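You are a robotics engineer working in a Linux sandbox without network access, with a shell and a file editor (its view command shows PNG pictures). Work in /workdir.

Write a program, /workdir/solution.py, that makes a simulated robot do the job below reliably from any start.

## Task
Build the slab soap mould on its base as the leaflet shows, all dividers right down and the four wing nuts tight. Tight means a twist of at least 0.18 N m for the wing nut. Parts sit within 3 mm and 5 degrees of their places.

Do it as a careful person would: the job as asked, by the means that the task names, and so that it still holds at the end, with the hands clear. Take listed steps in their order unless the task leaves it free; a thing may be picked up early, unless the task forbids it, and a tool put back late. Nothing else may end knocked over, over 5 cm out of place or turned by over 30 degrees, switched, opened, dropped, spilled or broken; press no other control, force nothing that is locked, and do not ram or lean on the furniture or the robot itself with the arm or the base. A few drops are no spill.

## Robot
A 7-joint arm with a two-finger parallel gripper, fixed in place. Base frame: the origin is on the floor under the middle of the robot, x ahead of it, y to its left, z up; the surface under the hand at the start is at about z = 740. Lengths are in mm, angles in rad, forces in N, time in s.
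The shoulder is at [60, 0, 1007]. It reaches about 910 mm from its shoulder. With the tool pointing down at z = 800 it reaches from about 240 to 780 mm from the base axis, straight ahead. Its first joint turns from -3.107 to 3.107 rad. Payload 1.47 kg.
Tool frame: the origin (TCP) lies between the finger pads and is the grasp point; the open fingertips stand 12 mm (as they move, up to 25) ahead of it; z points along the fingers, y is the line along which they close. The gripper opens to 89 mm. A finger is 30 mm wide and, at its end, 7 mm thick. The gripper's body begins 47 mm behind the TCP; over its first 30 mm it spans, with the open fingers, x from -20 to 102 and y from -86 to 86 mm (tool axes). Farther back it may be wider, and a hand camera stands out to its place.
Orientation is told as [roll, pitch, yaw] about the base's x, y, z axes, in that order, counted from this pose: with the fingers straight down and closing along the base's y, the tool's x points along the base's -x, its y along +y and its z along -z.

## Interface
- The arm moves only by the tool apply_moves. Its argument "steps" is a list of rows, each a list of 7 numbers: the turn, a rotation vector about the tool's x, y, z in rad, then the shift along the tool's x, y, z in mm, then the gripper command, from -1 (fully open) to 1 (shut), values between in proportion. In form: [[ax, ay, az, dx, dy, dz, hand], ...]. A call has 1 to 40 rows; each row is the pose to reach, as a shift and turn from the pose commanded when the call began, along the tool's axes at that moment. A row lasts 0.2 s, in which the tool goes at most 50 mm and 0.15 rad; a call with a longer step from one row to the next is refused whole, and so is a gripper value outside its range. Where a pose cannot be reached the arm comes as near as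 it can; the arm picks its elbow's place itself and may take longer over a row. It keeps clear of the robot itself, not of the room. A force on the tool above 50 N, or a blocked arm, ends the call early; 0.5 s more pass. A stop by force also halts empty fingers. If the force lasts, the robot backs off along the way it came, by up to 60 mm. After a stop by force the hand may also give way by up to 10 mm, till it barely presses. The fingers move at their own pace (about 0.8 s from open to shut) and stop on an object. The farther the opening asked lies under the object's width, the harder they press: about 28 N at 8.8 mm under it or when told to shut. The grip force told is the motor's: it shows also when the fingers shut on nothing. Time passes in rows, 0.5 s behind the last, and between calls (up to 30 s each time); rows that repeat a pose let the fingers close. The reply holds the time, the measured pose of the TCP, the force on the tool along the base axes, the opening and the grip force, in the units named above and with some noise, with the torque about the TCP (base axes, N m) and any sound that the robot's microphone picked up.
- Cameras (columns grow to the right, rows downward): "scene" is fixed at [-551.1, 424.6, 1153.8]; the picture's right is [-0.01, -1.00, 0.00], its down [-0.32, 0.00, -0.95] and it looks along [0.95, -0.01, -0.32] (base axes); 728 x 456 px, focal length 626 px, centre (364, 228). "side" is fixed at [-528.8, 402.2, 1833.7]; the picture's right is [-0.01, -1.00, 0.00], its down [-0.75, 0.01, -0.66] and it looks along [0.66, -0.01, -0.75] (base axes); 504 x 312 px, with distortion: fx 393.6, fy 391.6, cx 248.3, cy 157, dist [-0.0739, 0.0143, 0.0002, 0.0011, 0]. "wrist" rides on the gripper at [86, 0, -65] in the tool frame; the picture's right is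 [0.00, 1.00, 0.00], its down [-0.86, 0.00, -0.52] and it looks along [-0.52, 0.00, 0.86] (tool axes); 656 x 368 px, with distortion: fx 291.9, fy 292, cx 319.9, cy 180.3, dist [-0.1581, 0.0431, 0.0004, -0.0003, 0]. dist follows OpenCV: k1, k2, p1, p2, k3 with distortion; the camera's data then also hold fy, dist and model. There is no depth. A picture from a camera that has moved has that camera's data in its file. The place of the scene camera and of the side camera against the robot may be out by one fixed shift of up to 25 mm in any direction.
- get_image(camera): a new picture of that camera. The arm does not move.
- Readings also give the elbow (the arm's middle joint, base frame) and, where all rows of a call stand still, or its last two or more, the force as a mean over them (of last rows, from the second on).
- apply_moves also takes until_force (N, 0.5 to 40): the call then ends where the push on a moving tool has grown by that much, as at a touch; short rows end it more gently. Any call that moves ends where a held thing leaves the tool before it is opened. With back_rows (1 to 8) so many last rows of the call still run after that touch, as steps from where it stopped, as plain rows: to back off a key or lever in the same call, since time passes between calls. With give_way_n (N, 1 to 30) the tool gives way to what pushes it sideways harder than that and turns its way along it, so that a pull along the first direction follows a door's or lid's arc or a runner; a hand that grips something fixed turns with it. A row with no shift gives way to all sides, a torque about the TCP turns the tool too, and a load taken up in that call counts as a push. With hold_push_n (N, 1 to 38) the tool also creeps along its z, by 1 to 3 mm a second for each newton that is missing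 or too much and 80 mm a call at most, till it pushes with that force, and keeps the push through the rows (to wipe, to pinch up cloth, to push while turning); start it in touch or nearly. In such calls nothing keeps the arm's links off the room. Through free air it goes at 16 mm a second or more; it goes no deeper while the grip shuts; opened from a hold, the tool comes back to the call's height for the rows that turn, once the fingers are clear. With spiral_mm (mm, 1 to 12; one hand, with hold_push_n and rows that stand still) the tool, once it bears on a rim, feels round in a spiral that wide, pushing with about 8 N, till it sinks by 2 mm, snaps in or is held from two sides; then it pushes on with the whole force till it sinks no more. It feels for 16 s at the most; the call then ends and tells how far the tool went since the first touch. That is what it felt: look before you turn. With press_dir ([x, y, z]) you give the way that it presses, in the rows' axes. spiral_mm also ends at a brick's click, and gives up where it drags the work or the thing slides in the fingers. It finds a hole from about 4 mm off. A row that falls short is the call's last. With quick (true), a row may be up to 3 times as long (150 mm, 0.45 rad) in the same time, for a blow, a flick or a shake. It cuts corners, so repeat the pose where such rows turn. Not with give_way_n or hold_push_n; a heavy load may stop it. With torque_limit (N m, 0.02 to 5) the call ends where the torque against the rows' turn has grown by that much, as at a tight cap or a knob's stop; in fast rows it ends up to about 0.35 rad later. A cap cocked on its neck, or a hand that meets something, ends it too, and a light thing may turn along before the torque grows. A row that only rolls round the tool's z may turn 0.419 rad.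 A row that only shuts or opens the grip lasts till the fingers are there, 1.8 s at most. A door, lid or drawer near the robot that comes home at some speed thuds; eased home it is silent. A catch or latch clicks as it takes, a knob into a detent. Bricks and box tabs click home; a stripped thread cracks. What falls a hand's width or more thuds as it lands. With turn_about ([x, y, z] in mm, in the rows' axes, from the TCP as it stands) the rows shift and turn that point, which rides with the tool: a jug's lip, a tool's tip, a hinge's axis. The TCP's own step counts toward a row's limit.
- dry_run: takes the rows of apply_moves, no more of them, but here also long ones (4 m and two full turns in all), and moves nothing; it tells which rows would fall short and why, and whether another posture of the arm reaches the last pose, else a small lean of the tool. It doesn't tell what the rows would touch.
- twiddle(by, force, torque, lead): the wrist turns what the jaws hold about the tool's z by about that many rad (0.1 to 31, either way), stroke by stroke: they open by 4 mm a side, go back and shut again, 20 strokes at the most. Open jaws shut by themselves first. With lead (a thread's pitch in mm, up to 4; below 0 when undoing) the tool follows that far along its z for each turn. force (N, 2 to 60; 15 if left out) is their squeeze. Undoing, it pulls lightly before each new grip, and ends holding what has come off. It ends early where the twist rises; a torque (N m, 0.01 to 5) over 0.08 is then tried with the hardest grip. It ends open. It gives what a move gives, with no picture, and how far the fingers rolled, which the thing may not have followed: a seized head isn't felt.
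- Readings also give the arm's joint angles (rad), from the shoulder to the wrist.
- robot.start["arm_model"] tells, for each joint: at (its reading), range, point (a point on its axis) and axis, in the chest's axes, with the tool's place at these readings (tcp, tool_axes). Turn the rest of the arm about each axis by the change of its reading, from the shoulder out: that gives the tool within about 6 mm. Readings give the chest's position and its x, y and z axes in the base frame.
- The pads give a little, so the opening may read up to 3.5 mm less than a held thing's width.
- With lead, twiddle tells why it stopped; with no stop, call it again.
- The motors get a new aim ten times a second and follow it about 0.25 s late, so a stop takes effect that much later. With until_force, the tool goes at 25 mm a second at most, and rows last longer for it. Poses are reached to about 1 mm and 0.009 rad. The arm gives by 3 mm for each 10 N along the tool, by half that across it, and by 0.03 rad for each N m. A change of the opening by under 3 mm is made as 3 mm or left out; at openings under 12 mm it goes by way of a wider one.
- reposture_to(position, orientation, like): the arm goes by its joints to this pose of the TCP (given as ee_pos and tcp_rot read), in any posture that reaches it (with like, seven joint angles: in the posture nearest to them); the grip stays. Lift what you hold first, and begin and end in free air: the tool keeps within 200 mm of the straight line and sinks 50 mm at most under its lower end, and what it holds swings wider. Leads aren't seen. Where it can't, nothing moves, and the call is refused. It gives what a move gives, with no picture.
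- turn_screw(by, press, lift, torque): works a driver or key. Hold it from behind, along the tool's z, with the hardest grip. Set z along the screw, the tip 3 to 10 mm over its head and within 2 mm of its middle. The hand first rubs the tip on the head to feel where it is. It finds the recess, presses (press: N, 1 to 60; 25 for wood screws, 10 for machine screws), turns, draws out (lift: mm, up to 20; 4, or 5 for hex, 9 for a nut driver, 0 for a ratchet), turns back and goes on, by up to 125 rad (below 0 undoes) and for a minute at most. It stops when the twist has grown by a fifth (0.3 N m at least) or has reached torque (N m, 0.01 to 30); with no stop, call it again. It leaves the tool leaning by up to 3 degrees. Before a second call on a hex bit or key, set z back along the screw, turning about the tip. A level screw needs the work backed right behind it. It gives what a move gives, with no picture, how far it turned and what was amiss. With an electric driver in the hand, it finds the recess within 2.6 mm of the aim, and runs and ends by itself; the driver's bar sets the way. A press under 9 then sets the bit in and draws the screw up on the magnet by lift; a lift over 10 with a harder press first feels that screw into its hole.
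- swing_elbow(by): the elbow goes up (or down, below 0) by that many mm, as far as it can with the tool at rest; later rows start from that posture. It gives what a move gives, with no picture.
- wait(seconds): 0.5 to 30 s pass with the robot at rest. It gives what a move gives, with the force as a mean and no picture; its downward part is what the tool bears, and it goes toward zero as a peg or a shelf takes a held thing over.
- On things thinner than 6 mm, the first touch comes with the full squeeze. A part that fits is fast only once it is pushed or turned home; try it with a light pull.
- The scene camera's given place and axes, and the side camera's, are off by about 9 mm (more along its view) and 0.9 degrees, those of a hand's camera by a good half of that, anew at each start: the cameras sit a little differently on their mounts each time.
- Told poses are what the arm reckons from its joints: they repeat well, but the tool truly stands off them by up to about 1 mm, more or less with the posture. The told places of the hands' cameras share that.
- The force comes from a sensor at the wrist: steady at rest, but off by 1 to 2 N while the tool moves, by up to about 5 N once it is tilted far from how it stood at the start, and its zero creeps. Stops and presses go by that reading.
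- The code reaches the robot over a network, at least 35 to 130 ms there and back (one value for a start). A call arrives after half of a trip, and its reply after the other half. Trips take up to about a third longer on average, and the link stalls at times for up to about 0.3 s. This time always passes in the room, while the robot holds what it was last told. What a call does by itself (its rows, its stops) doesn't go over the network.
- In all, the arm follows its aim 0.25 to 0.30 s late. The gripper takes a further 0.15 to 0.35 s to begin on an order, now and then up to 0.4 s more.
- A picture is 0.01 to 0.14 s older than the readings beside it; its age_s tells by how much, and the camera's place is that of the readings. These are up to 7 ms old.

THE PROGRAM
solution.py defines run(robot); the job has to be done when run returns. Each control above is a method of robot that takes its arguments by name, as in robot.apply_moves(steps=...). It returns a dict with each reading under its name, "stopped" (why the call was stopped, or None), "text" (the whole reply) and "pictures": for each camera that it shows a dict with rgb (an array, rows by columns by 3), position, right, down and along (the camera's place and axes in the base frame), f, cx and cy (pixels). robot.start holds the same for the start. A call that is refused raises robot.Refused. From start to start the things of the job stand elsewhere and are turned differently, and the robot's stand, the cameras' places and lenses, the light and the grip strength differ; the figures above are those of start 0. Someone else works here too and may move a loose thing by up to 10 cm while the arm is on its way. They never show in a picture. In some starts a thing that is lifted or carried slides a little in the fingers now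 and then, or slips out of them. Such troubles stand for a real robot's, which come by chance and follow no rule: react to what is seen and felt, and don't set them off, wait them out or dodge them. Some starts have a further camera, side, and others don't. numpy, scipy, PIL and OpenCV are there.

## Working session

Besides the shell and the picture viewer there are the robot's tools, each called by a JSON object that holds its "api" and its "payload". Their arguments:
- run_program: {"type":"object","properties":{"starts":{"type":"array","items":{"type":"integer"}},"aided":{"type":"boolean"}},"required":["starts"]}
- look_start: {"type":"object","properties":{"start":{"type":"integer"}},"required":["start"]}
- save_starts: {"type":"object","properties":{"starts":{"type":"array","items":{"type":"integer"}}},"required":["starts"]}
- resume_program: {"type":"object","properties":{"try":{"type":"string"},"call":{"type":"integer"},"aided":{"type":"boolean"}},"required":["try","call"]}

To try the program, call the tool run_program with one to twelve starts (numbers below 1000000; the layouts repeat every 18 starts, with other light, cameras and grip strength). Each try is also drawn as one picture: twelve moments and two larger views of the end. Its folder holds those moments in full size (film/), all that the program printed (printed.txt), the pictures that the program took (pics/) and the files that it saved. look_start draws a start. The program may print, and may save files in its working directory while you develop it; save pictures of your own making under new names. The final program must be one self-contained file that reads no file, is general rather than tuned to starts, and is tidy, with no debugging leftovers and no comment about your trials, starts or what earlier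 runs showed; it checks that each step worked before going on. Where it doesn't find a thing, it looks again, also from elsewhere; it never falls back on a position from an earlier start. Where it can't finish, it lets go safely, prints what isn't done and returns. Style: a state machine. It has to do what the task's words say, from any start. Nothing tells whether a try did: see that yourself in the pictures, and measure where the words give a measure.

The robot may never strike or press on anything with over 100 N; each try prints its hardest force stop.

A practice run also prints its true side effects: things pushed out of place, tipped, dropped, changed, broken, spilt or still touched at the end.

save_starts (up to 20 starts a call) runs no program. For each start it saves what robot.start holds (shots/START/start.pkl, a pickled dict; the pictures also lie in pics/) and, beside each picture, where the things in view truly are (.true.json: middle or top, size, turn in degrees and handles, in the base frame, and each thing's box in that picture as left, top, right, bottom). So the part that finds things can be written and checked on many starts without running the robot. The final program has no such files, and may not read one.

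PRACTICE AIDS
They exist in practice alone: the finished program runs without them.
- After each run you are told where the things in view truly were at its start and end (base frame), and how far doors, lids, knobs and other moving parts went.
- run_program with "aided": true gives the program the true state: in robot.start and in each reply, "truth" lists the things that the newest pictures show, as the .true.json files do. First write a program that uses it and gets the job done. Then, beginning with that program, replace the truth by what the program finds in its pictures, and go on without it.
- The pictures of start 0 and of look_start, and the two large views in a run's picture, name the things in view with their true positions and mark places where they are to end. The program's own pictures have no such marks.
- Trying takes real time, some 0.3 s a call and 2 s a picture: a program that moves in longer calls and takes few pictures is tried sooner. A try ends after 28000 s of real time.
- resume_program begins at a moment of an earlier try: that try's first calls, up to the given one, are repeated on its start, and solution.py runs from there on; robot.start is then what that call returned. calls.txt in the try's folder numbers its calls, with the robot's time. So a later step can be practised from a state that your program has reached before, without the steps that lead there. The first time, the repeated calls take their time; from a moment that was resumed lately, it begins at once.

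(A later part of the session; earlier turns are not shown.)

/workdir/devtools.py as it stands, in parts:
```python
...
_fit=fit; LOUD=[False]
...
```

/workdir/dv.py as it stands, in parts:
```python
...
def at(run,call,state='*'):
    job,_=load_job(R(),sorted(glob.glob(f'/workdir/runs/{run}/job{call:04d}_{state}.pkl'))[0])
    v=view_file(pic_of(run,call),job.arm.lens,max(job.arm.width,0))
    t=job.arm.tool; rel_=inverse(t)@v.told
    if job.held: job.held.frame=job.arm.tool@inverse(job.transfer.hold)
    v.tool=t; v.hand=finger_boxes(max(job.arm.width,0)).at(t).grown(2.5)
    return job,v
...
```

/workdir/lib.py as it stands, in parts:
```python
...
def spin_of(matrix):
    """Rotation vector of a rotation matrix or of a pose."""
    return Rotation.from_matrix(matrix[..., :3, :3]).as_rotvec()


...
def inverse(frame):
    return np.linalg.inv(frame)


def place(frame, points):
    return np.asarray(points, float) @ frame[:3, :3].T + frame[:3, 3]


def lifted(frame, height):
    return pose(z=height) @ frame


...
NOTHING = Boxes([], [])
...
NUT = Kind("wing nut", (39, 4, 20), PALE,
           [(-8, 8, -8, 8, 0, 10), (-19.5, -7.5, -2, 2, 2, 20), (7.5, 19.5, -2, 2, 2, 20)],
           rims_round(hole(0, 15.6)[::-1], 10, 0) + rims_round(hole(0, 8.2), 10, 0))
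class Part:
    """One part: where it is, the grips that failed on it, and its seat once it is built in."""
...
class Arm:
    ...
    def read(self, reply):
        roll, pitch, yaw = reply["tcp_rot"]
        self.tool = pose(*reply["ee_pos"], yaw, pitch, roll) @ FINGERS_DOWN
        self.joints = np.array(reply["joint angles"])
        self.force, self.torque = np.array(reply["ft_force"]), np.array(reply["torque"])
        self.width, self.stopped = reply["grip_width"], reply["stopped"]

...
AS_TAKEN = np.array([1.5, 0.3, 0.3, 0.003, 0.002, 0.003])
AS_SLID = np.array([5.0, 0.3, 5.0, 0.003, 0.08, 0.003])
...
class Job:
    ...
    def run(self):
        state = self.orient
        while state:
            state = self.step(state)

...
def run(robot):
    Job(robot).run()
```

```bash
cd /workdir && cat q22.py; grep -h "HELD" runs/035*/log.txt | grep SLID | grep -v nut | head -30
```

```text
exec(open('dv.py').read())
def r3(a,b): d=inverse(a)@b; return f'[{d[0,3]:5.2f} {d[1,3]:5.2f} {d[2,3]:5.2f} {1000*spin_of(d)[1]:3.0f} {1000*spin_of(d)[2]:2.0f}]'
for run in sys.argv[1:]:
  print(run); last=None
  for g in sorted(glob.glob(f'runs/{run}/*_align.pkl')):
    job,v=at(run,int(g[-14:-10]),'align'); p=job.held
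    if p.kind is NUT or job.attempts: continue
    out=p.kind.name[:5]
    for sp in (AS_TAKEN,AS_SLID):
        q=Part(p.kind,p.frame); q.is_held=True; s=_fit([q],[v],NOTHING,sp); out+=f' {s:.2f}{r3(p.frame,q.frame)}'
    print(out)
   HELD side board true-model [ 0.  -0.3 -6.5] tilt 0 0.5 SLID
   HELD end board true-model [  1.2  -0.5 -25.5] tilt 5 0.5 SLID
   HELD end board true-model [10.1 -1.  -8. ] tilt 14 4.3 SLID
   HELD end board true-model [17.9 -0.5  1.9] tilt 17 17.4 SLID
   HELD long divider true-model [ 1.1 -0.4 -3.8] tilt 0 0.3 SLID
   HELD cross divider true-model [-1.9  0.4 -4.7] tilt 0 0.0 SLID
   HELD side board true-model [  0.1   0.1 -25. ] tilt 0 0.1 SLID
   HELD end board true-model [ 0.5 -0.6 -1.7] tilt 2 0.3 SLID
   HELD long divider true-model [ 0.5 -0.2 -3.2] tilt 0 0.1 SLID
   HELD cross divider true-model [-0.5 -1.1 -2.3] tilt 0 0.0 SLID
   HELD long divider true-model [ -0.4   0.2 -24.6] tilt 0 0.1 SLID
   HELD cross divider true-model [-2.7 -0.4 -0. ] tilt 0 0.3 SLID
```

```bash
cd /workdir && cat > q31.py <<'EOF'
exec(open('dv.py').read())
from multiprocessing import Pool
def one(run):
  L=open(f'runs/{run}/log.txt').read().split('\n'); out=[]
  for g in sorted(glob.glob(f'runs/{run}/*_align.pkl')):
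    n=int(g[-14:-10])
    i=next((k for k,l in enumerate(L) if l.startswith(f'== {n} align')),None)
    h=next((l for l in L[i:i+14] if 'HELD' in l),'')
    job,v=at(run,n,'align'); p=job.held
    if p.kind is NUT or not h: continue
    res=[]
    for drop,sp in ((0,AS_TAKEN),(0,AS_SLID),(13,AS_SLID),(26,AS_SLID)):
        q=Part(p.kind,lifted(p.frame,-drop)); q.is_held=True; s=_fit([q],[v],NOTHING,sp)
        if sp is AS_SLID: s=_fit([q],[v],NOTHING,AS_SLID/[3,1,3,1,3,1])
        c=[0,0,p.kind.size[2]/2]; d=place(inverse(p.frame)@q.frame,c)-c
        res.append((s,d,np.degrees(spin_of(inverse(p.frame)@q.frame)[1])))
    b=max(range(4),key=lambda k:res[k][0]+.2*(k==0))
    if b or 'SLID' in h or res[0][0]<.7 or max(r[0] for r in res[2:])>res[0][0]-.1:
        out.append(f'{run[1:3]}/{run[9:]} {n} {p.kind.name[:4]} '+' '.join(f'{r[0]:.2f}' for r in res)+f' ->{b} {res[b][1].round(1)} {res[b][2]:.0f} | '+h.split('model')[1])
  return '\n'.join(out)
print('\n'.join(x for x in Pool(2).map(one,[r[5:] for r in sorted(glob.glob('runs/035*')+glob.glob('runs/033*'))]) if x))
EOF
time python3 q31.py 2>&1 | cut -c1-130
```

```text
33/10 64 side 1.00 1.00 1.00 0.07 ->0 [-0.5 -0.3  0.1] 0 |  [-0.1 -0.3 -0.7] tilt 0 0.3 
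33/10 106 side 1.00 1.00 1.00 0.05 ->0 [-0.1 -0.1  0.9] 0 |  [ 0.1 -0.2 -0.3] tilt 0 0.3 
33/10 146 end  0.86 0.89 0.89 0.33 ->0 [0.7 0.3 0.2] 0 |  [ 0.7  0.4 -0.6] tilt 0 0.2 
33/10 169 end  1.00 1.00 1.00 0.29 ->0 [-0.5 -0.3  0.3] 0 |  [-0.2 -0.8 -0.9] tilt 0 0.3 
33/10 192 long 0.59 0.76 0.85 0.78 ->2 [  0.4  -0.6 -11.9] -2 |  [0.  0.7 1.5] tilt 0 0.2 
33/10 213 long 0.64 0.64 0.62 0.65 ->0 [-0.7  0.1 -0. ] -0 |  [-0.4  0.1 -0.1] tilt 0 0.4 
33/10 235 cros 1.00 1.00 1.00 1.00 ->0 [ 0.   0.2 -0. ] 0 |  [-0.1  0.5  0.2] tilt 0 0.3 
33/10 258 cros 1.00 1.00 1.00 1.00 ->0 [ 0.   0.4 -0. ] 0 |  [0.5 0.5 1. ] tilt 0 0.2 
33/10 281 cros 1.00 1.00 1.00 1.00 ->0 [0.  0.4 0. ] 0 |  [0.2 0.5 1.2] tilt 0 0.3 
33/10 304 cros 1.00 0.98 1.00 1.00 ->0 [ 0.   0.6 -0. ] 0 |  [-0.4  0.6 -0. ] tilt 0 0.2 
33/10 327 clam 0.82 0.84 0.82 0.00 ->0 [-0.   0.5 -0.6] -0 |  [ 2.   0.6 -0.5] tilt 0 0.1 
33/10 382 clam 0.84 0.84 0.86 0.00 ->0 [-0.  -0.1 -0.3] -0 |  [ 1.7 -0.6 -0.6] tilt 0 0.1 
33/10 437 clam 0.81 0.84 0.84 0.00 ->0 [-0.  -0.2 -0. ] -0 |  [ 1.9 -0.9  0.5] tilt 0 0.3 
33/10 519 clam 1.00 1.00 1.00 0.00 ->0 [-0.  -0.2  0. ] -0 |  [1.5 0.3 0.2] tilt 0 0.2 
33/3 62 side 1.00 1.00 1.00 0.04 ->0 [-0.  -0.2  0.4] -0 |  [0.7 0.2 0.1] tilt 0 0.2 
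33/3 84 side 1.00 1.00 1.00 0.00 ->0 [0.1 0.2 0.7] 0 |  [-0.4 -0.2 -0.2] tilt 0 0.3 
33/3 106 end  0.98 0.98 0.98 0.07 ->0 [-0.4  0.1  0.2] 0 |  [-0.6  0.6  0.9] tilt 0 0.3 
33/3 128 end  0.38 0.90 0.80 0.72 ->1 [-0.6 -0.2 -2.5] -0 |  [-0.8 -0.8 -2.9] tilt 0 0.2 SLID
33/3 154 long 0.91 0.91 0.95 0.91 ->0 [ 0.3 -0.3  0.1] 0 |  [ 2.6 -0.1 -0. ] tilt 0 0.1 SLID
33/3 176 long 0.95 0.98 0.95 0.76 ->0 [0.6 0.1 0. ] -0 |  [2.  0.4 1.3] tilt 0 0.2 
33/3 202 cros 1.00 1.00 1.00 1.00 ->0 [ 0.3  0.1 -0.1] -0 |  [0.1 0.1 0.1] tilt 0 0.2 
33/3 224 cros 1.00 1.00 1.00 1.00 ->0 [-0.1 -0.  -0.1] -0 |  [ 0.3  0.  -0.5] tilt 0 0.3 
33/3 248 cros 1.00 1.00 1.00 1.00 ->0 [ 0.9 -0.4 -0.1] -0 |  [ 0.4 -0.9 -0.5] tilt 0 0.3 
33/3 260 cros 0.93 1.00 1.00 1.00 ->0 [-0.5  0.  -0.1] -0 |  [ 0.3 -0.5 -4.9] tilt 0 0.5 SLID
33/3 272 cros 0.72 1.00 1.00 1.00 ->1 [-0.8  0.1 -3.6] -3 |  [ 1.  -0.1 -4.5] tilt 0 0.6 SLID
33/3 294 cros 1.00 1.00 1.00 1.00 ->0 [ 0.2 -0.2 -0.1] -0 |  [-0.  -0.5  0.4] tilt 0 0.1 
33/3 318 clam 0.93 0.93 0.95 0.00 ->0 [-0.  -0.3 -0.5] -0 |  [ 0.5 -1.  -0. ] tilt 0 0.2 
33/3 356 clam 0.47 0.94 0.94 0.00 ->1 [-0.   0.  -4.3] -0 |  [-0.3  0.3 -4.3] tilt 0 0.2 SLID
33/5 64 side 1.00 1.00 1.00 0.07 ->0 [-0.8 -0.1  0.4] 0 |  [-0.9 -0.1 -0.3] tilt 0 0.3 
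33/5 85 side 0.98 0.98 0.98 0.07 ->0 [-1.2  0.4  0.3] 0 |  [-1.1 -0.3  0.4] tilt 0 0.0 
33/5 107 end  0.84 0.84 0.80 0.52 ->0 [0.4 0.1 0.3] 0 |  [0.7 0.5 0.7] tilt 0 0.1 
33/5 128 end  0.94 0.94 0.94 0.18 ->0 [-0.5  0.2  0.1] 0 |  [-0.4 -0.5  0.2] tilt 0 0.1 
33/5 151 long 0.76 0.85 0.85 0.73 ->0 [-1.3  0.  -0. ] -0 |  [ 1.   0.2 -0.1] tilt 0 0.2 
33/5 172 long 0.74 0.83 0.79 0.49 ->0 [-0.8 -0.2 -0.1] -0 |  [ 0.2 -0.2  0.4] tilt 0 0.2 
33/5 203 cros 0.95 0.96 0.96 0.63 ->0 [0.2 0.  0. ] -0 |  [-0.7  0.1  0.8] tilt 0 0.3 
33/5 317 cros 0.54 0.86 0.85 0.31 ->1 [ -0.4   1.7 -12.4] 2 |  [ 0.3  6.4 -0.6] tilt 23 1.9 SLID
33/5 371 cros 0.17 0.14 0.14 0.18 ->0 [ 0.2 -0.   0. ] 0 |  [ 0.1  5.3 -0.7] tilt 17 1.8 SLID
33/6 62 side 1.00 1.00 1.00 0.06 ->0 [-0.8 -0.1  0.1] -0 |  [-0.9 -0.1 -0.3] tilt 0 0.2 
33/6 141 side 1.00 1.00 1.00 0.08 ->0 [-0.1  0.2  0.8] 0 |  [0.9 0.1 0.7] tilt 0 0.4 
33/6 206 end  0.78 0.88 0.88 0.33 ->0 [-0.7  0.1 -0.1] -0 |  [ 1.   0.9 -0.5] tilt 0 0.1 
33/6 243 end  0.93 0.93 0.93 0.07 ->0 [ 0.  -0.3  0. ] 0 |  [-0.1 -1.3  0.1] tilt 0 0.2 
33/6 265 long 0.91 1.00 1.00 0.96 ->0 [-2.4 -0.4 -0.1] -0 |  [-0.3  0.2 -0. ] tilt 0 0.3 
33/6 287 long 0.79 0.95 0.93 0.91 ->0 [-2.  -0.1 -0.1] -0 |  [-0.5  0.8 -0.5] tilt 0 0.1 
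33/6 325 cros 0.52 1.00 1.00 0.98 ->1 [-0.3  0.4 -7.2] -1 |  [-0.1  0.6 -5. ] tilt 0 0.1 SLID
33/6 348 cros 0.52 1.00 1.00 1.00 ->1 [-0.3  0.4 -8.6] -1 |  [-1.4  0.9 -6.6] tilt 0 0.2 SLID
33/6 428 cros 0.98 1.00 1.00 0.95 ->0 [-1.2  0.2 -0.2] -0 |  [-2.5  0.7  0.1] tilt 0 0.1 SLID
33/6 451 cros 1.00 1.00 1.00 1.00 ->0 [ 0.4  0.3 -0.2] -0 |  [-1.9  0.9 -0.9] tilt 0 0.2 
33/6 485 clam 0.18 0.96 0.96 0.00 ->1 [ 0.1  0.1 -3.8] -0 |  [ 0.6  0.1 -4.1] tilt 0 0.1 SLID
33/6 520 clam 0.94 0.96 0.96 0.00 ->0 [-0.   0.1  0.1] -0 |  [0.3 1.  1. ] tilt 0 0.2 
33/7 62 side 0.42 1.00 1.00 0.29 ->1 [-0.1  0.2 -6. ] -0 |  [ 0.7 -0.4 -6.5] tilt 0 0.1 SLID
33/7 108 side 1.00 1.00 1.00 0.06 ->0 [-0.5 -0.1  0.6] 0 |  [-0.4  0.3 -0.3] tilt 0 0.3 
33/7 153 end  0.96 0.98 0.98 0.38 ->0 [0.1 0.  0.1] 0 |  [ 0.3 -0.2 -0.5] tilt 0 0.4 
33/7 250 long 0.84 0.90 0.88 0.72 ->0 [-1.4 -0.1 -0. ] -0 |  [ 1.2 -0.5  0.3] tilt 0 0.3 
33/7 317 long 0.84 0.92 0.88 0.87 ->0 [-1.9 -0.5 -0.1] -0 |  [ 0.6 -0.6 -3.5] tilt 0 0.2 SLID
33/7 340 long 0.58 0.78 0.65 0.60 ->0 [-0.7 -0.3 -0.1] -0 |  [ 5.  -0.3  0.8] tilt 14 0.6 SLID
33/7 352 long 0.59 0.72 0.62 0.48 ->0 [ 0.4  0.3 -0.1] -0 |  [5.1 0.1 3.5] tilt 14 0.6 SLID
33/7 415 long 0.92 0.98 0.92 0.86 ->0 [-0.5  0.1  0. ] -0 |  [ 1.  -0.  -0.3] tilt 0 0.4 
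33/7 438 cros 1.00 0.98 0.98 1.00 ->0 [-1.1  0.1  0. ] -0 |  [-1.1 -0.1 -0.1] tilt 0 0.1 
33/7 461 cros 1.00 0.98 1.00 1.00 ->0 [ 0. -0.  0.] 0 |  [-2.1 -0.2  0.4] tilt 0 0.1 
33/7 484 cros 1.00 1.00 1.00 1.00 ->0 [-0.3  0.2  0. ] 0 |  [-0.8  0.1  0.1] tilt 0 0.3 
33/7 506 cros 0.96 1.00 0.98 0.94 ->0 [-1.2 -0.4 -0. ] 0 |  [-1.9 -0.2 -0.6] tilt 0 0.3 
33/7 528 clam 0.95 0.95 0.95 0.01 ->0 [-1.3  0.  -0.5] -0 |  [-1.3  0.4 -0.4] tilt 0 0.1 
33/7 591 clam 0.61 0.94 0.94 0.00 ->1 [-1.  -0.3 -4. ] -4 |  [-1.7 -1.2 -3.8] tilt 3 0.2 SLID
33/8 63 side 1.00 1.00 1.00 0.03 ->0 [-1.1 -0.1  0.3] 0 |  [-1.1  0.2 -0.1] tilt 0 0.2 
33/8 86 side 1.00 1.00 1.00 0.04 ->0 [-1.5  0.4  0. ] 0 |  [-0.9 -0.3 -0.7] tilt 0 0.4 
33/8 133 end  0.75 0.81 0.83 0.83 ->0 [-0.4  0.  -0.1] -0 |  [-0.4 -0.2  1. ] tilt 0 0.1 
33/8 155 long 0.93 1.00 0.93 0.67 ->0 [-0.3  0.  -0.1] -0 |  [-0.3  0.5  0.7] tilt 0 0.2 
33/8 176 long 0.90 0.95 0.95 0.70 ->0 [ 0.3 -0.  -0.1] -0 |  [0.3 0.7 1.3] tilt 0 0.2 
33/8 199 cros 1.00 1.00 1.00 1.00 ->0 [-0.6  0.  -0.2] -0 |  [-0.3  0.5 -0.3] tilt 0 0.3 
33/8 222 cros 1.00 1.00 1.00 1.00 ->0 [-0.   0.2 -0.2] -0 |  [-0.2  0.5  0.6] tilt 0 0.2 
33/8 289 cros 1.00 1.00 1.00 1.00 ->0 [-0.4  0.2 -0.2] -0 |  [-0.3  0.6  0. ] tilt 0 0.3 
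33/8 312 cros 0.54 1.00 1.00 1.00 ->1 [-2.   0.4 -7.2] -3 |  [-2.3  0.8 -7.2] tilt 1 0.3 SLID
33/8 336 clam 0.78 0.81 0.79 0.00 ->0 [-0.  -0.  -0.2] -0 |  [-0.5  0.2 -0.7] tilt 0 0.3 
33/8 463 clam 0.85 0.86 0.86 0.00 ->0 [-0.   0.7 -0.2] -0 |  [-0.4  1.2 -0.2] tilt 0 0.2 
35/11 62 side 1.00 1.00 1.00 0.04 ->0 [ 0.   0.1 -0.1] 0 |  [-0.5 -0.4 -1. ] tilt 0 0.2 
35/11 84 side 1.00 1.00 1.00 0.01 ->0 [ 0.1  0.1 -0. ] 0 |  [-0.5  0.2 -1. ] tilt 0 0.2 
35/11 108 end  0.85 0.85 0.88 0.00 ->0 [ 0.  -0.  -0.1] -0 |  [ 0.1  0.1 -0.1] tilt 0 0.3 
35/11 135 end  0.67 0.76 0.74 0.64 ->0 [ 0.  -0.1 -0.2] 0 |  [-0.8 -0.3  0.3] tilt 0 0.0 
35/11 158 long 0.95 0.93 0.93 0.86 ->0 [-0.  -0.3 -0. ] -0 |  [-0.2 -0.5  0.9] tilt 0 0.3 
35/11 242 long 0.82 0.95 0.91 0.68 ->0 [-0.   0.4 -0.1] -0 |  [ 0.  -0.2  0.1] tilt 0 0.1 
35/11 325 long 0.93 1.00 0.86 0.77 ->0 [ 0.1 -0.1 -0.1] -0 |  [-0.1 -0.2  0.7] tilt 0 0.1 
35/11 475 long 0.90 0.91 0.83 0.71 ->0 [-0.   0.4 -0.3] -0 |  [ 0.5  0.  -0.1] tilt 0 0.2 
35/11 563 long 0.88 0.95 0.95 0.67 ->0 [-0.   0.  -0.1] -0 |  [0.1 0.1 0.4] tilt 0 0.3 
35/11 640 long 0.86 0.90 0.90 0.69 ->0 [ 0.4 -0.  -0.1] -0 |  [ 0.1 -0.4  0.8] tilt 0 0.1 
35/11 785 long 0.86 0.95 0.88 0.67 ->0 [ 0.3  0.3 -0.3] -0 |  [ 0.4 -0.  -0.3] tilt 0 0.4 
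35/11 883 long 0.79 0.93 0.86 0.76 ->0 [ 0.2 -0.4 -0.1] -0 |  [0.4 0.  0.4] tilt 0 0.4 
35/11 966 long 0.93 0.95 0.95 0.76 ->0 [ 0.1  0.1 -0.3] -0 |  [ 0.6 -0.1 -0.4] tilt 0 0.1 
35/11 1093 long 0.84 0.95 0.81 0.71 ->0 [-1.5  0.2 -0.1] -0 |  [0.4 0.5 0.3] tilt 0 0.3 
35/11 1173 long 0.82 0.98 0.88 0.74 ->0 [-1.1  0.4 -0.1] -0 |  [ 1.1  0.2 -0.2] tilt 0 0.0 
35/11 1257 long 0.84 0.90 0.86 0.88 ->0 [-0.1 -0.2 -0.1] -0 |  [ 2.1 -0.4 -0.1] tilt 0 0.1 
35/12 61 side 0.98 1.00 1.00 0.12 ->0 [-0.9  0.   0.6] 0 |  [-0.6  0.5  0.1] tilt 0 0.2 
35/12 99 side 1.00 1.00 1.00 0.08 ->0 [-1.1 -0.1  0.1] 0 |  [-0.3 -0.4 -0.1] tilt 0 0.1 
35/12 122 end  0.81 0.81 0.86 0.83 ->0 [-0.2  0.9 -0.1] -0 |  [0.5 1.  0.2] tilt 0 0.3 
35/12 144 end  0.71 1.00 1.00 0.41 ->1 [-1.2  0.2  1.2] 1 |  [-0.5 -0.6  1.5] tilt 0 0.2 
35/12 177 long 0.96 0.98 0.98 0.94 ->0 [-0.1 -0.2 -0. ] -0 |  [ 1.7 -0.2 -0.2] tilt 0 0.2 
35/12 207 long 0.96 0.96 0.93 0.94 ->0 [-0.3  0.2 -0. ] -0 |  [1.2 0.1 0. ] tilt 0 0.3 
35/12 243 cros 1.00 1.00 1.00 1.00 ->0 [-0.5  0.1 -0.1] -0 |  [-0.7  0.1 -0.7] tilt 0 0.1 
35/12 273 cros 1.00 1.00 1.00 1.00 ->0 [-0.7  0.4 -0. ] 0 |  [ 0.1  0.3 -1. ] tilt 0 0.4 
35/12 301 cros 1.00 1.00 1.00 1.00 ->0 [-0.1 -0.1 -0.1] -0 |  [ 0.1 -0.4 -0.8] tilt 0 0.2 
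35/12 331 cros 0.98 1.00 1.00 1.00 ->0 [-0.3  0.6 -0.1] -0 |  [-0.3 -0.1 -0. ] tilt 0 0.3 
35/12 359 clam 0.89 0.93 0.91 0.01 ->0 [ 0.1  0.3 -0.6] -0 |  [-0.2  0.7 -0.3] tilt 0 0.2 
35/12 381 clam 0.71 0.77 0.75 0.13 ->0 [ 0.6 -0.5  0.1] 0 |  [ 0.8 -0.6  0. ] tilt 0 0.2 
35/13 62 side 1.00 1.00 1.00 0.17 ->0 [-0.8  0.1  0.5] 0 |  [ 0.1 -0.5  0.2] tilt 0 0.1 
35/13 96 side 1.00 1.00 1.00 0.13 ->0 [ 0.7 -0.1  0.5] 0 |  [ 0.1 -0.1 -0.6] tilt 0 0.1 
35/13 141 end  0.81 0.72 0.89 0.38 ->0 [0.4 0.2 0. ] -0 |  [-0.   0.5 -0. ] tilt 1 0.3 
35/13 165 end  0.95 0.94 0.94 0.36 ->0 [ 0.1 -0.  -0.1] -0 |  [-0.1 -0.4  0.7] tilt 0 0.1 
35/13 187 long 0.82 0.98 0.88 0.79 ->0 [-0.4  0.3 -0. ] 0 |  [-0.4  0.7  0.1] tilt 0 0.2 
35/13 216 long 0.96 0.96 0.94 0.74 ->0 [-0.8  0.   0. ] -0 |  [ 1.3 -0.5  0.1] tilt 0 0.1 
35/13 246 cros 1.00 1.00 1.00 0.61 ->0 [ 0.3 -0.1 -0. ] 0 |  [-0.7 -0.1  0. ] tilt 0 0.0 
35/13 276 cros 1.00 1.00 1.00 1.00 ->0 [ 0.   0.8 -0. ] 0 |  [-0.3  0.3  0.4] tilt 0 0.1 
35/13 306 cros 1.00 1.00 1.00 1.00 ->0 [ 0.   0.4 -0. ] -0 |  [-0.6 -0.3 -0.5] tilt 0 0.2 
35/13 335 cros 1.00 1.00 1.00 0.61 ->0 [ 0.  0. -0.] 0 |  [-0.5 -0.2  0.5] tilt 0 0.1 
35/13 410 clam 0.94 0.92 0.92 0.01 ->0 [-1.5  0.1  0.1] -0 |  [-0.3 -0.3  0.3] tilt 0 0.2 
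35/13 452 clam 0.89 0.88 0.88 0.01 ->0 [ 1.3 -0.2 -0.1] -0 |  [-0.4 -0.1 -0.3] tilt 0 0.4 
35/14 63 side 1.00 1.00 1.00 0.02 ->0 [ 0.3 -0.4  0.6] -0 |  [-0.2 -0.1  0.1] tilt 0 0.2 
35/14 99 side 1.00 1.00 1.00 0.03 ->0 [0.1 0.1 0.4] -0 |  [-0.  -0.5 -0.6] tilt 0 0.2 
35/14 170 long 0.91 0.95 0.93 0.93 ->0 [-0.6  0.2 -0.1] -0 |  [-0.5  0.9  0.6] tilt 0 0.2 
35/14 198 long 0.91 0.98 0.93 0.91 ->0 [-1.5 -0.1 -0.1] -0 |  [-0.1 -0.4 -0.3] tilt 0 0.1 
35/14 228 cros 1.00 1.00 1.00 1.00 ->0 [-0.3  0.7 -0.1] -0 |  [-0.2  1.2 -0.4] tilt 0 0.1 
35/14 256 cros 1.00 1.00 1.00 1.00 ->0 [-0.4  0.5 -0.1] -0 |  [-0.3  0.8  0.6] tilt 0 0.1 
35/14 286 cros 1.00 1.00 1.00 1.00 ->0 [-0.5 -0.1 -0.2] -0 |  [ 0.2 -0.  -1. ] tilt 0 0.2 
35/14 314 cros 1.00 1.00 1.00 1.00 ->0 [-0.   0.4 -0.1] -0 |  [ 0.1  0.4 -0.1] tilt 0 0.1 
35/14 342 clam 0.90 0.90 0.90 0.00 ->0 [-0.   0.3 -0.2] -0 |  [ 1.3  0.2 -0.3] tilt 0 0.1 
35/14 367 clam 0.94 0.94 0.92 0.00 ->0 [-0.   0.1  0.2] -0 |  [0.5 0.2 0.4] tilt 0 0.2 
35/15 62 side 1.00 1.00 1.00 0.01 ->0 [-0.2 -0.1  0.1] -0 |  [ 0.5 -0.2 -0.2] tilt 0 0.4 
35/15 86 side 0.95 0.95 0.95 0.04 ->0 [0.  0.4 0.2] 0 |  [ 0.   0.7 -0.6] tilt 0 0.2 
35/15 116 end  0.82 0.93 0.93 0.00 ->0 [-0.8  0.3 -0.3] -0 |  [-1.1 -0.2  0.1] tilt 0 0.1 
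35/15 138 end  0.87 0.82 0.87 0.36 ->0 [ 0.7  0.2 -0.1] 0 |  [ 0.7  0.2 -0.7] tilt 0 0.3 
35/15 161 long 0.80 0.81 0.67 0.76 ->0 [-0.9  0.7  0.1] -0 |  [-0.2  0.1  0.6] tilt 0 0.1 
35/15 189 long 0.80 0.78 0.85 0.83 ->0 [-1.2 -0.1 -0.1] -0 |  [ 0.6 -0.6 -0.2] tilt 0 0.1 
35/15 219 cros 1.00 1.00 1.00 1.00 ->0 [ 0.1  0.4 -0.1] -0 |  [0.  0.6 0.6] tilt 0 0.2 
35/15 247 cros 1.00 0.98 1.00 0.98 ->0 [-0.6  0.3 -0.1] -0 |  [-0.4 -0.  -0.2] tilt 0 0.0 
35/15 275 cros 0.98 1.00 1.00 0.98 ->0 [-0.2  0.4 -0.1] -0 |  [-0.2  0.4  0.1] tilt 0 0.1 
35/15 303 cros 1.00 1.00 1.00 0.98 ->0 [-0.6 -0.  -0.2] -0 |  [-0.9 -0.6 -0.1] tilt 0 0.4 
35/15 333 clam 0.87 0.87 0.83 0.01 ->0 [ 0.  -0.1  0.1] 0 |  [ 0.2 -0.8  0.6] tilt 0 0.4 
35/16 63 side 0.43 1.00 1.00 0.43 ->1 [-0.3  0.2 -6. ] -0 |  [ 0.  -0.3 -6.5] tilt 0 0.5 SLID
35/16 105 side 0.96 0.98 0.98 0.06 ->0 [-0.4  0.2  0.3] 0 |  [-0.6  0.3 -0. ] tilt 0 0.2 
35/16 139 end  0.33 0.52 0.74 0.88 ->3 [ -0.1   0.5 -31.8] -2 |  [  1.2  -0.5 -25.5] tilt 5 0.5 SLID
35/16 168 end  0.40 0.69 0.67 0.74 ->3 [  6.1   0.3 -25.7] 0 |  [10.1 -1.  -8. ] tilt 14 4.3 SLID
35/16 197 end  0.51 0.61 0.54 0.53 ->0 [-0.  -0.1 -0.1] -0 |  [17.9 -0.5  1.9] tilt 17 17.4 SLID
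35/16 281 end  0.79 0.83 0.83 0.33 ->0 [-0.8  0.1  0. ] 0 |  [-0.8 -0.5 -0.3] tilt 0 0.2 
35/16 306 end  0.48 0.48 0.40 0.32 ->0 [0.9 0.1 0. ] 0 |  [ 0.4  0.2 -0.3] tilt 0 0.2 
35/16 329 long 0.82 0.87 0.83 0.40 ->0 [ 0.2 -0.1 -0.1] -0 |  [ 1.1  0.3 -0.1] tilt 0 0.1 
35/16 357 long 0.85 0.87 0.86 0.90 ->0 [-0.7 -0.7 -0.1] -0 |  [ 1.1 -0.4 -3.8] tilt 0 0.3 SLID
35/16 403 cros 1.00 1.00 0.98 0.72 ->0 [-0.2  0.1  0. ] 0 |  [-2.3 -0.4  0.2] tilt 0 0.3 
35/16 431 cros 1.00 1.00 1.00 1.00 ->0 [-1.  -0.1 -0.1] -0 |  [-1.9  0.4 -4.7] tilt 0 0.0 SLID
35/16 460 cros 1.00 1.00 1.00 0.67 ->0 [-1.1  0.1 -0. ] 0 |  [-1.  -0.7  0.5] tilt 0 0.3 
35/16 488 cros 1.00 1.00 1.00 0.71 ->0 [-1.  -0.1  0. ] 0 |  [-0.4 -0.5  0.9] tilt 0 0.2 
35/16 522 clam 0.92 0.95 0.95 0.02 ->0 [-0.   0.1 -0.7] -0 |  [-0.2 -0.1 -0.1] tilt 0 0.1 
35/16 559 clam 0.88 0.88 0.88 0.01 ->0 [0.  0.3 0.1] -0 |  [ 0.3 -0.5  0.5] tilt 0 0.2 
35/17 61 side 1.00 1.00 1.00 0.06 ->0 [-1.3  0.1  0.4] 0 |  [-1.1  0.1 -0.3] tilt 0 0.1 
35/17 112 end  0.85 0.87 0.87 0.23 ->0 [-1.1 -0.1 -0. ] 0 |  [-2.  -0.4 -0. ] tilt 0 0.1 
35/17 136 end  0.90 0.90 0.83 0.40 ->0 [-1.3  0.2  0.1] 0 |  [-0.9 -0.1 -0.6] tilt 0 0.3 
35/17 159 long 0.80 0.93 0.85 0.57 ->0 [ 0.1  0.1 -0.2] -0 |  [ 1.9 -0.2  0.4] tilt 0 0.3 
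35/17 197 long 0.84 0.89 0.85 0.55 ->0 [-0.3 -0.1 -0. ] -0 |  [ 0.9 -0.5 -0. ] tilt 0 0.3 
35/17 229 cros 1.00 1.00 1.00 0.67 ->0 [0.  0.4 0. ] -0 |  [-1.1  0.3  0.1] tilt 0 0.2 
35/17 259 cros 1.00 1.00 1.00 0.70 ->0 [0.3 0.4 0. ] 0 |  [-0.1  0.6  0.5] tilt 0 0.1 
35/17 289 cros 1.00 1.00 1.00 0.66 ->0 [0.2 0.4 0. ] -0 |  [-0.2  0.7 -0.1] tilt 0 0.3 
35/17 319 cros 1.00 1.00 1.00 0.74 ->0 [-0.6  0.   0. ] 0 |  [-0.9 -0.2 -0.5] tilt 0 0.1 
35/17 349 clam 0.96 0.96 0.96 0.01 ->0 [-0.   0.3 -0. ] -0 |  [-0.2  0.6  0. ] tilt 0 0.1 
35/17 374 clam 0.98 0.98 0.98 0.00 ->0 [-0.  -0.1  0.2] -0 |  [-0.5 -0.8  0.1] tilt 0 0.2 
35/18 61 side 0.02 1.00 1.00 1.00 ->1 [ -0.9   0.4 -24.4] -0 |  [  0.1   0.1 -25. ] tilt 0 0.1 SLID
35/18 82 side 1.00 1.00 1.00 0.04 ->0 [-0.3 -0.   0.7] 0 |  [-1.  -0.  -0.1] tilt 0 0.1 
35/18 104 end  0.93 1.00 1.00 0.31 ->0 [-0.1 -0.2  0. ] 0 |  [-0.2  0.8 -0. ] tilt 0 0.2 
35/18 135 end  0.39 0.83 0.83 0.80 ->1 [ 0.   0.1 -2.9] -1 |  [ 0.5 -0.6 -1.7] tilt 2 0.3 SLID
35/18 181 long 0.89 1.00 0.95 0.95 ->0 [ 0.1  0.2 -0.1] -0 |  [ 0.4 -0.2  0.2] tilt 0 0.1 
35/18 208 long 0.70 0.98 0.95 0.93 ->1 [-0.8  0.4 -1. ] -3 |  [ 0.5 -0.2 -3.2] tilt 0 0.1 SLID
35/18 239 cros 0.83 0.98 1.00 1.00 ->0 [-0.1 -0.3 -0.1] -0 |  [-0.5 -1.1 -2.3] tilt 0 0.0 SLID
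35/18 267 cros 1.00 1.00 1.00 0.98 ->0 [-0.4  0.4 -0.1] -0 |  [ 0. -0. -0.] tilt 0 0.2 
35/18 296 cros 1.00 1.00 1.00 0.95 ->0 [ 0.   0.3 -0.2] -0 |  [-0.7 -0.3 -0.4] tilt 0 0.2 
35/18 325 cros 1.00 1.00 1.00 1.00 ->0 [-0.1  0.3 -0.1] -0 |  [-0.9 -0.3 -0.5] tilt 0 0.2 
35/18 354 clam 0.98 0.98 0.98 0.00 ->0 [-0.   0.1  0.2] -0 |  [ 0.8 -0.7 -0.2] tilt 0 0.2 
35/18 379 clam 0.90 0.90 0.90 0.00 ->0 [-0.   0.5 -0.4] -0 |  [-0.1  0.1 -0.8] tilt 0 0.3 
35/19 63 side 1.00 1.00 1.00 0.01 ->0 [-0.3  0.2 -0.4] -0 |  [ 0.2  0.1 -0.6] tilt 0 0.3 
35/19 85 side 1.00 1.00 1.00 0.02 ->0 [-0.4  0.1  0.6] 0 |  [ 0.5 -0.1  0.1] tilt 0 0.3 
35/19 113 end  0.56 0.56 0.60 0.28 ->0 [-0.1  0.1  0. ] 0 |  [-0.4  0.2  0.6] tilt 0 0.2 
35/19 135 end  0.67 0.88 0.88 0.06 ->1 [-1.3  0.   2.1] 0 |  [-0.4 -0.1  1.8] tilt 0 0.2 
35/19 159 long 0.95 1.00 0.95 0.90 ->0 [-0.  -0.2 -0.2] -0 |  [ 0.  -0.   0.4] tilt 0 0.3 
35/19 185 long 0.95 0.95 0.93 0.81 ->0 [ 0.1  0.1 -0.2] -0 |  [-0.7  0.1  1.2] tilt 0 0.3 
35/19 213 cros 1.00 1.00 1.00 1.00 ->0 [-0.  -0.1 -0.2] -0 |  [-0.3  0.  -0.5] tilt 0 0.0 
35/19 241 cros 1.00 1.00 1.00 0.52 ->0 [-0.5  0.6 -0.1] -0 |  [-2.1  0.5  0. ] tilt 0 0.2 
35/19 269 cros 1.00 1.00 1.00 1.00 ->0 [ 0.6  0.1 -0.2] -0 |  [-0.8  0.4  0.5] tilt 0 0.0 
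35/19 297 cros 1.00 1.00 1.00 1.00 ->0 [ 0.2  0.1 -0.2] -0 |  [-1.2  0.1 -0.8] tilt 0 0.2 
35/19 326 clam 0.75 0.74 0.73 0.00 ->0 [-0.   0.2  0.2] -0 |  [0.6 0.8 0.8] tilt 0 0.2 
35/19 350 clam 1.00 0.98 0.98 0.28 ->0 [-0.2 -0.2 -1. ] -0 |  [-0.6  0.4 -1.5] tilt 0 0.1 
35/20 63 side 1.00 1.00 1.00 0.04 ->0 [-0.2 -0.1  0.2] 0 |  [-0.2 -0.7 -0.4] tilt 0 0.1 
35/20 126 side 1.00 1.00 1.00 0.07 ->0 [0.7 0.1 1.2] 0 |  [1.1 0.3 0.1] tilt 0 0.2 
35/20 152 end  0.83 0.80 0.82 0.19 ->0 [0.5 0.3 0.1] 0 |  [0.9 0.6 0.8] tilt 0 0.1 
35/20 186 end  0.90 0.90 0.90 0.54 ->0 [0.4 0.2 0.1] 0 |  [-0.2  0.   0.7] tilt 0 0.2 
35/20 211 long 0.91 0.89 0.96 0.83 ->0 [ 0.4  0.4 -0.2] -0 |  [-0.   0.2  0.4] tilt 0 0.2 
35/20 238 long 0.98 0.95 0.96 0.63 ->0 [-0.3  0.2 -0.2] -0 |  [-0.7 -0.4  0.3] tilt 0 0.2 
35/20 266 cros 1.00 1.00 1.00 0.64 ->0 [ 0.4  0.4 -0. ] 0 |  [ 0.6 -0.4 -0.4] tilt 0 0.1 
35/20 293 cros 1.00 1.00 1.00 1.00 ->0 [-0.  -0.1  0. ] 0 |  [ 0.3 -0.4 -0.3] tilt 0 0.2 
35/20 320 cros 1.00 1.00 1.00 0.64 ->0 [-0.   0.2  0. ] 0 |  [ 0.1  0.4 -0.4] tilt 0 0.2 
35/20 349 cros 1.00 1.00 1.00 0.70 ->0 [ 0.4 -0.2  0. ] 0 |  [ 0.  -0.   0.4] tilt 0 0.4 
35/20 377 clam 0.87 0.86 0.86 0.08 ->0 [-0.3  0.1  0.2] -0 |  [-0.3  0.8 -0. ] tilt 0 0.2 
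35/20 430 clam 0.94 0.94 0.94 0.00 ->0 [ 1.4 -0.4  0.4] -0 |  [ 0.2 -0.7  0.5] tilt 0 0.1 
35/22 62 side 1.00 1.00 1.00 0.04 ->0 [-0.2  0.2 -0. ] -0 |  [ 0.2  0.5 -0.9] tilt 0 0.4 
35/22 83 side 1.00 1.00 1.00 0.04 ->0 [-0.1  0.1  0.5] 0 |  [-0.1 -0.5 -0.3] tilt 0 0.2 
35/22 105 end  0.86 0.86 0.86 0.89 ->0 [ 0.7  0.2 -0. ] 0 |  [0.6 0.2 0.4] tilt 0 0.0 
35/22 126 end  0.79 0.41 0.81 0.46 ->0 [ 0.1  0.6 -0. ] -0 |  [-0.4  0.5  0.4] tilt 0 0.2 
35/22 165 long 0.97 0.97 0.95 0.86 ->0 [-1.4  0.3 -0.1] -0 |  [0.1 0.2 0.3] tilt 0 0.1 
35/22 212 long 0.95 0.93 0.93 0.89 ->0 [-0.8 -0.2 -0.1] -0 |  [ 1.3 -0.4  0.4] tilt 0 0.1 
35/22 241 cros 1.00 1.00 1.00 1.00 ->0 [-0.1 -0.  -0. ] -0 |  [-1.3 -0.4  0.4] tilt 0 0.1 
35/22 269 cros 1.00 1.00 1.00 1.00 ->0 [-0.3 -0.  -0.1] -0 |  [-0.7 -0.2  0.3] tilt 0 0.4 
35/22 298 cros 1.00 1.00 1.00 0.98 ->0 [-0.6  0.4 -0.2] -0 |  [-0.  -0.2 -0.2] tilt 0 0.3 
35/22 327 cros 1.00 1.00 1.00 1.00 ->0 [-0.   0.5 -0.1] -0 |  [-0.   0.   0.4] tilt 0 0.0 
35/22 356 clam 0.83 0.83 0.83 0.01 ->0 [ 0.2 -0.2  0.2] -0 |  [-0.1 -0.1  1.1] tilt 0 0.1 
35/22 395 clam 0.85 0.86 0.86 0.02 ->0 [-0.5  0.1 -0.2] -0 |  [-0.6 -0.4 -0.1] tilt 0 0.2 
35/23 66 side 1.00 1.00 1.00 0.15 ->0 [-0.7 -0.1  0.4] 0 |  [-0.2 -0.1 -0.4] tilt 0 0.4 
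35/23 89 side 0.98 1.00 1.00 0.04 ->0 [-0.5  0.   0.8] 0 |  [-0.5 -0.2  0.3] tilt 0 0.3 
35/23 116 end  0.80 0.76 0.73 0.39 ->0 [0.5 0.3 0.6] -0 |  [1.  0.8 0.6] tilt 0 0.1 
35/23 138 end  0.89 0.87 0.91 0.34 ->0 [-0.6 -0.   0.2] 0 |  [-1.1  0.1 -0.5] tilt 0 0.2 
35/23 161 long 0.50 0.60 0.92 0.93 ->3 [  6.   -1.4 -17.4] -4 |  [1.3 0.3 0.6] tilt 0 0.1 
35/23 187 long 0.48 0.91 0.93 0.95 ->3 [ -0.4  -0.2 -21.7] -6 |  [ -0.4   0.2 -24.6] tilt 0 0.1 SLID
35/23 248 long 0.55 0.61 0.73 0.91 ->3 [  4.1  -1.5 -16.3] -2 |  [ 0.5 -0.4  0.3] tilt 0 0.3 
35/23 274 cros 1.00 1.00 1.00 0.98 ->0 [-0.3  0.4  0. ] -0 |  [-0.4  0.8  0.2] tilt 0 0.3 
35/23 300 cros 0.96 0.96 0.96 0.96 ->0 [-0.4  0.8  0. ] 0 |  [-0.2  0.4  0.2] tilt 0 0.2 
35/23 326 cros 0.98 0.98 0.98 0.98 ->0 [-0.3 -0.1  0. ] 0 |  [-0.6 -0.2  1. ] tilt 0 0.1 
35/23 352 cros 1.00 1.00 1.00 1.00 ->0 [ 0.8 -0.2  0. ] -0 |  [-2.7 -0.4 -0. ] tilt 0 0.3 SLID
35/23 414 clam 0.97 0.97 0.97 0.00 ->0 [-0.  -0.2 -0.4] -0 |  [-0.5 -0.5 -0.6] tilt 0 0.2 
35/23 470 clam 0.95 0.97 0.97 0.03 ->0 [-0.   0.1 -0.2] -0 |  [ 1.1  0.1 -0.2] tilt 0 0.3 
real	1m6.015s
user	2m7.231s
sys	0m1.770s
```

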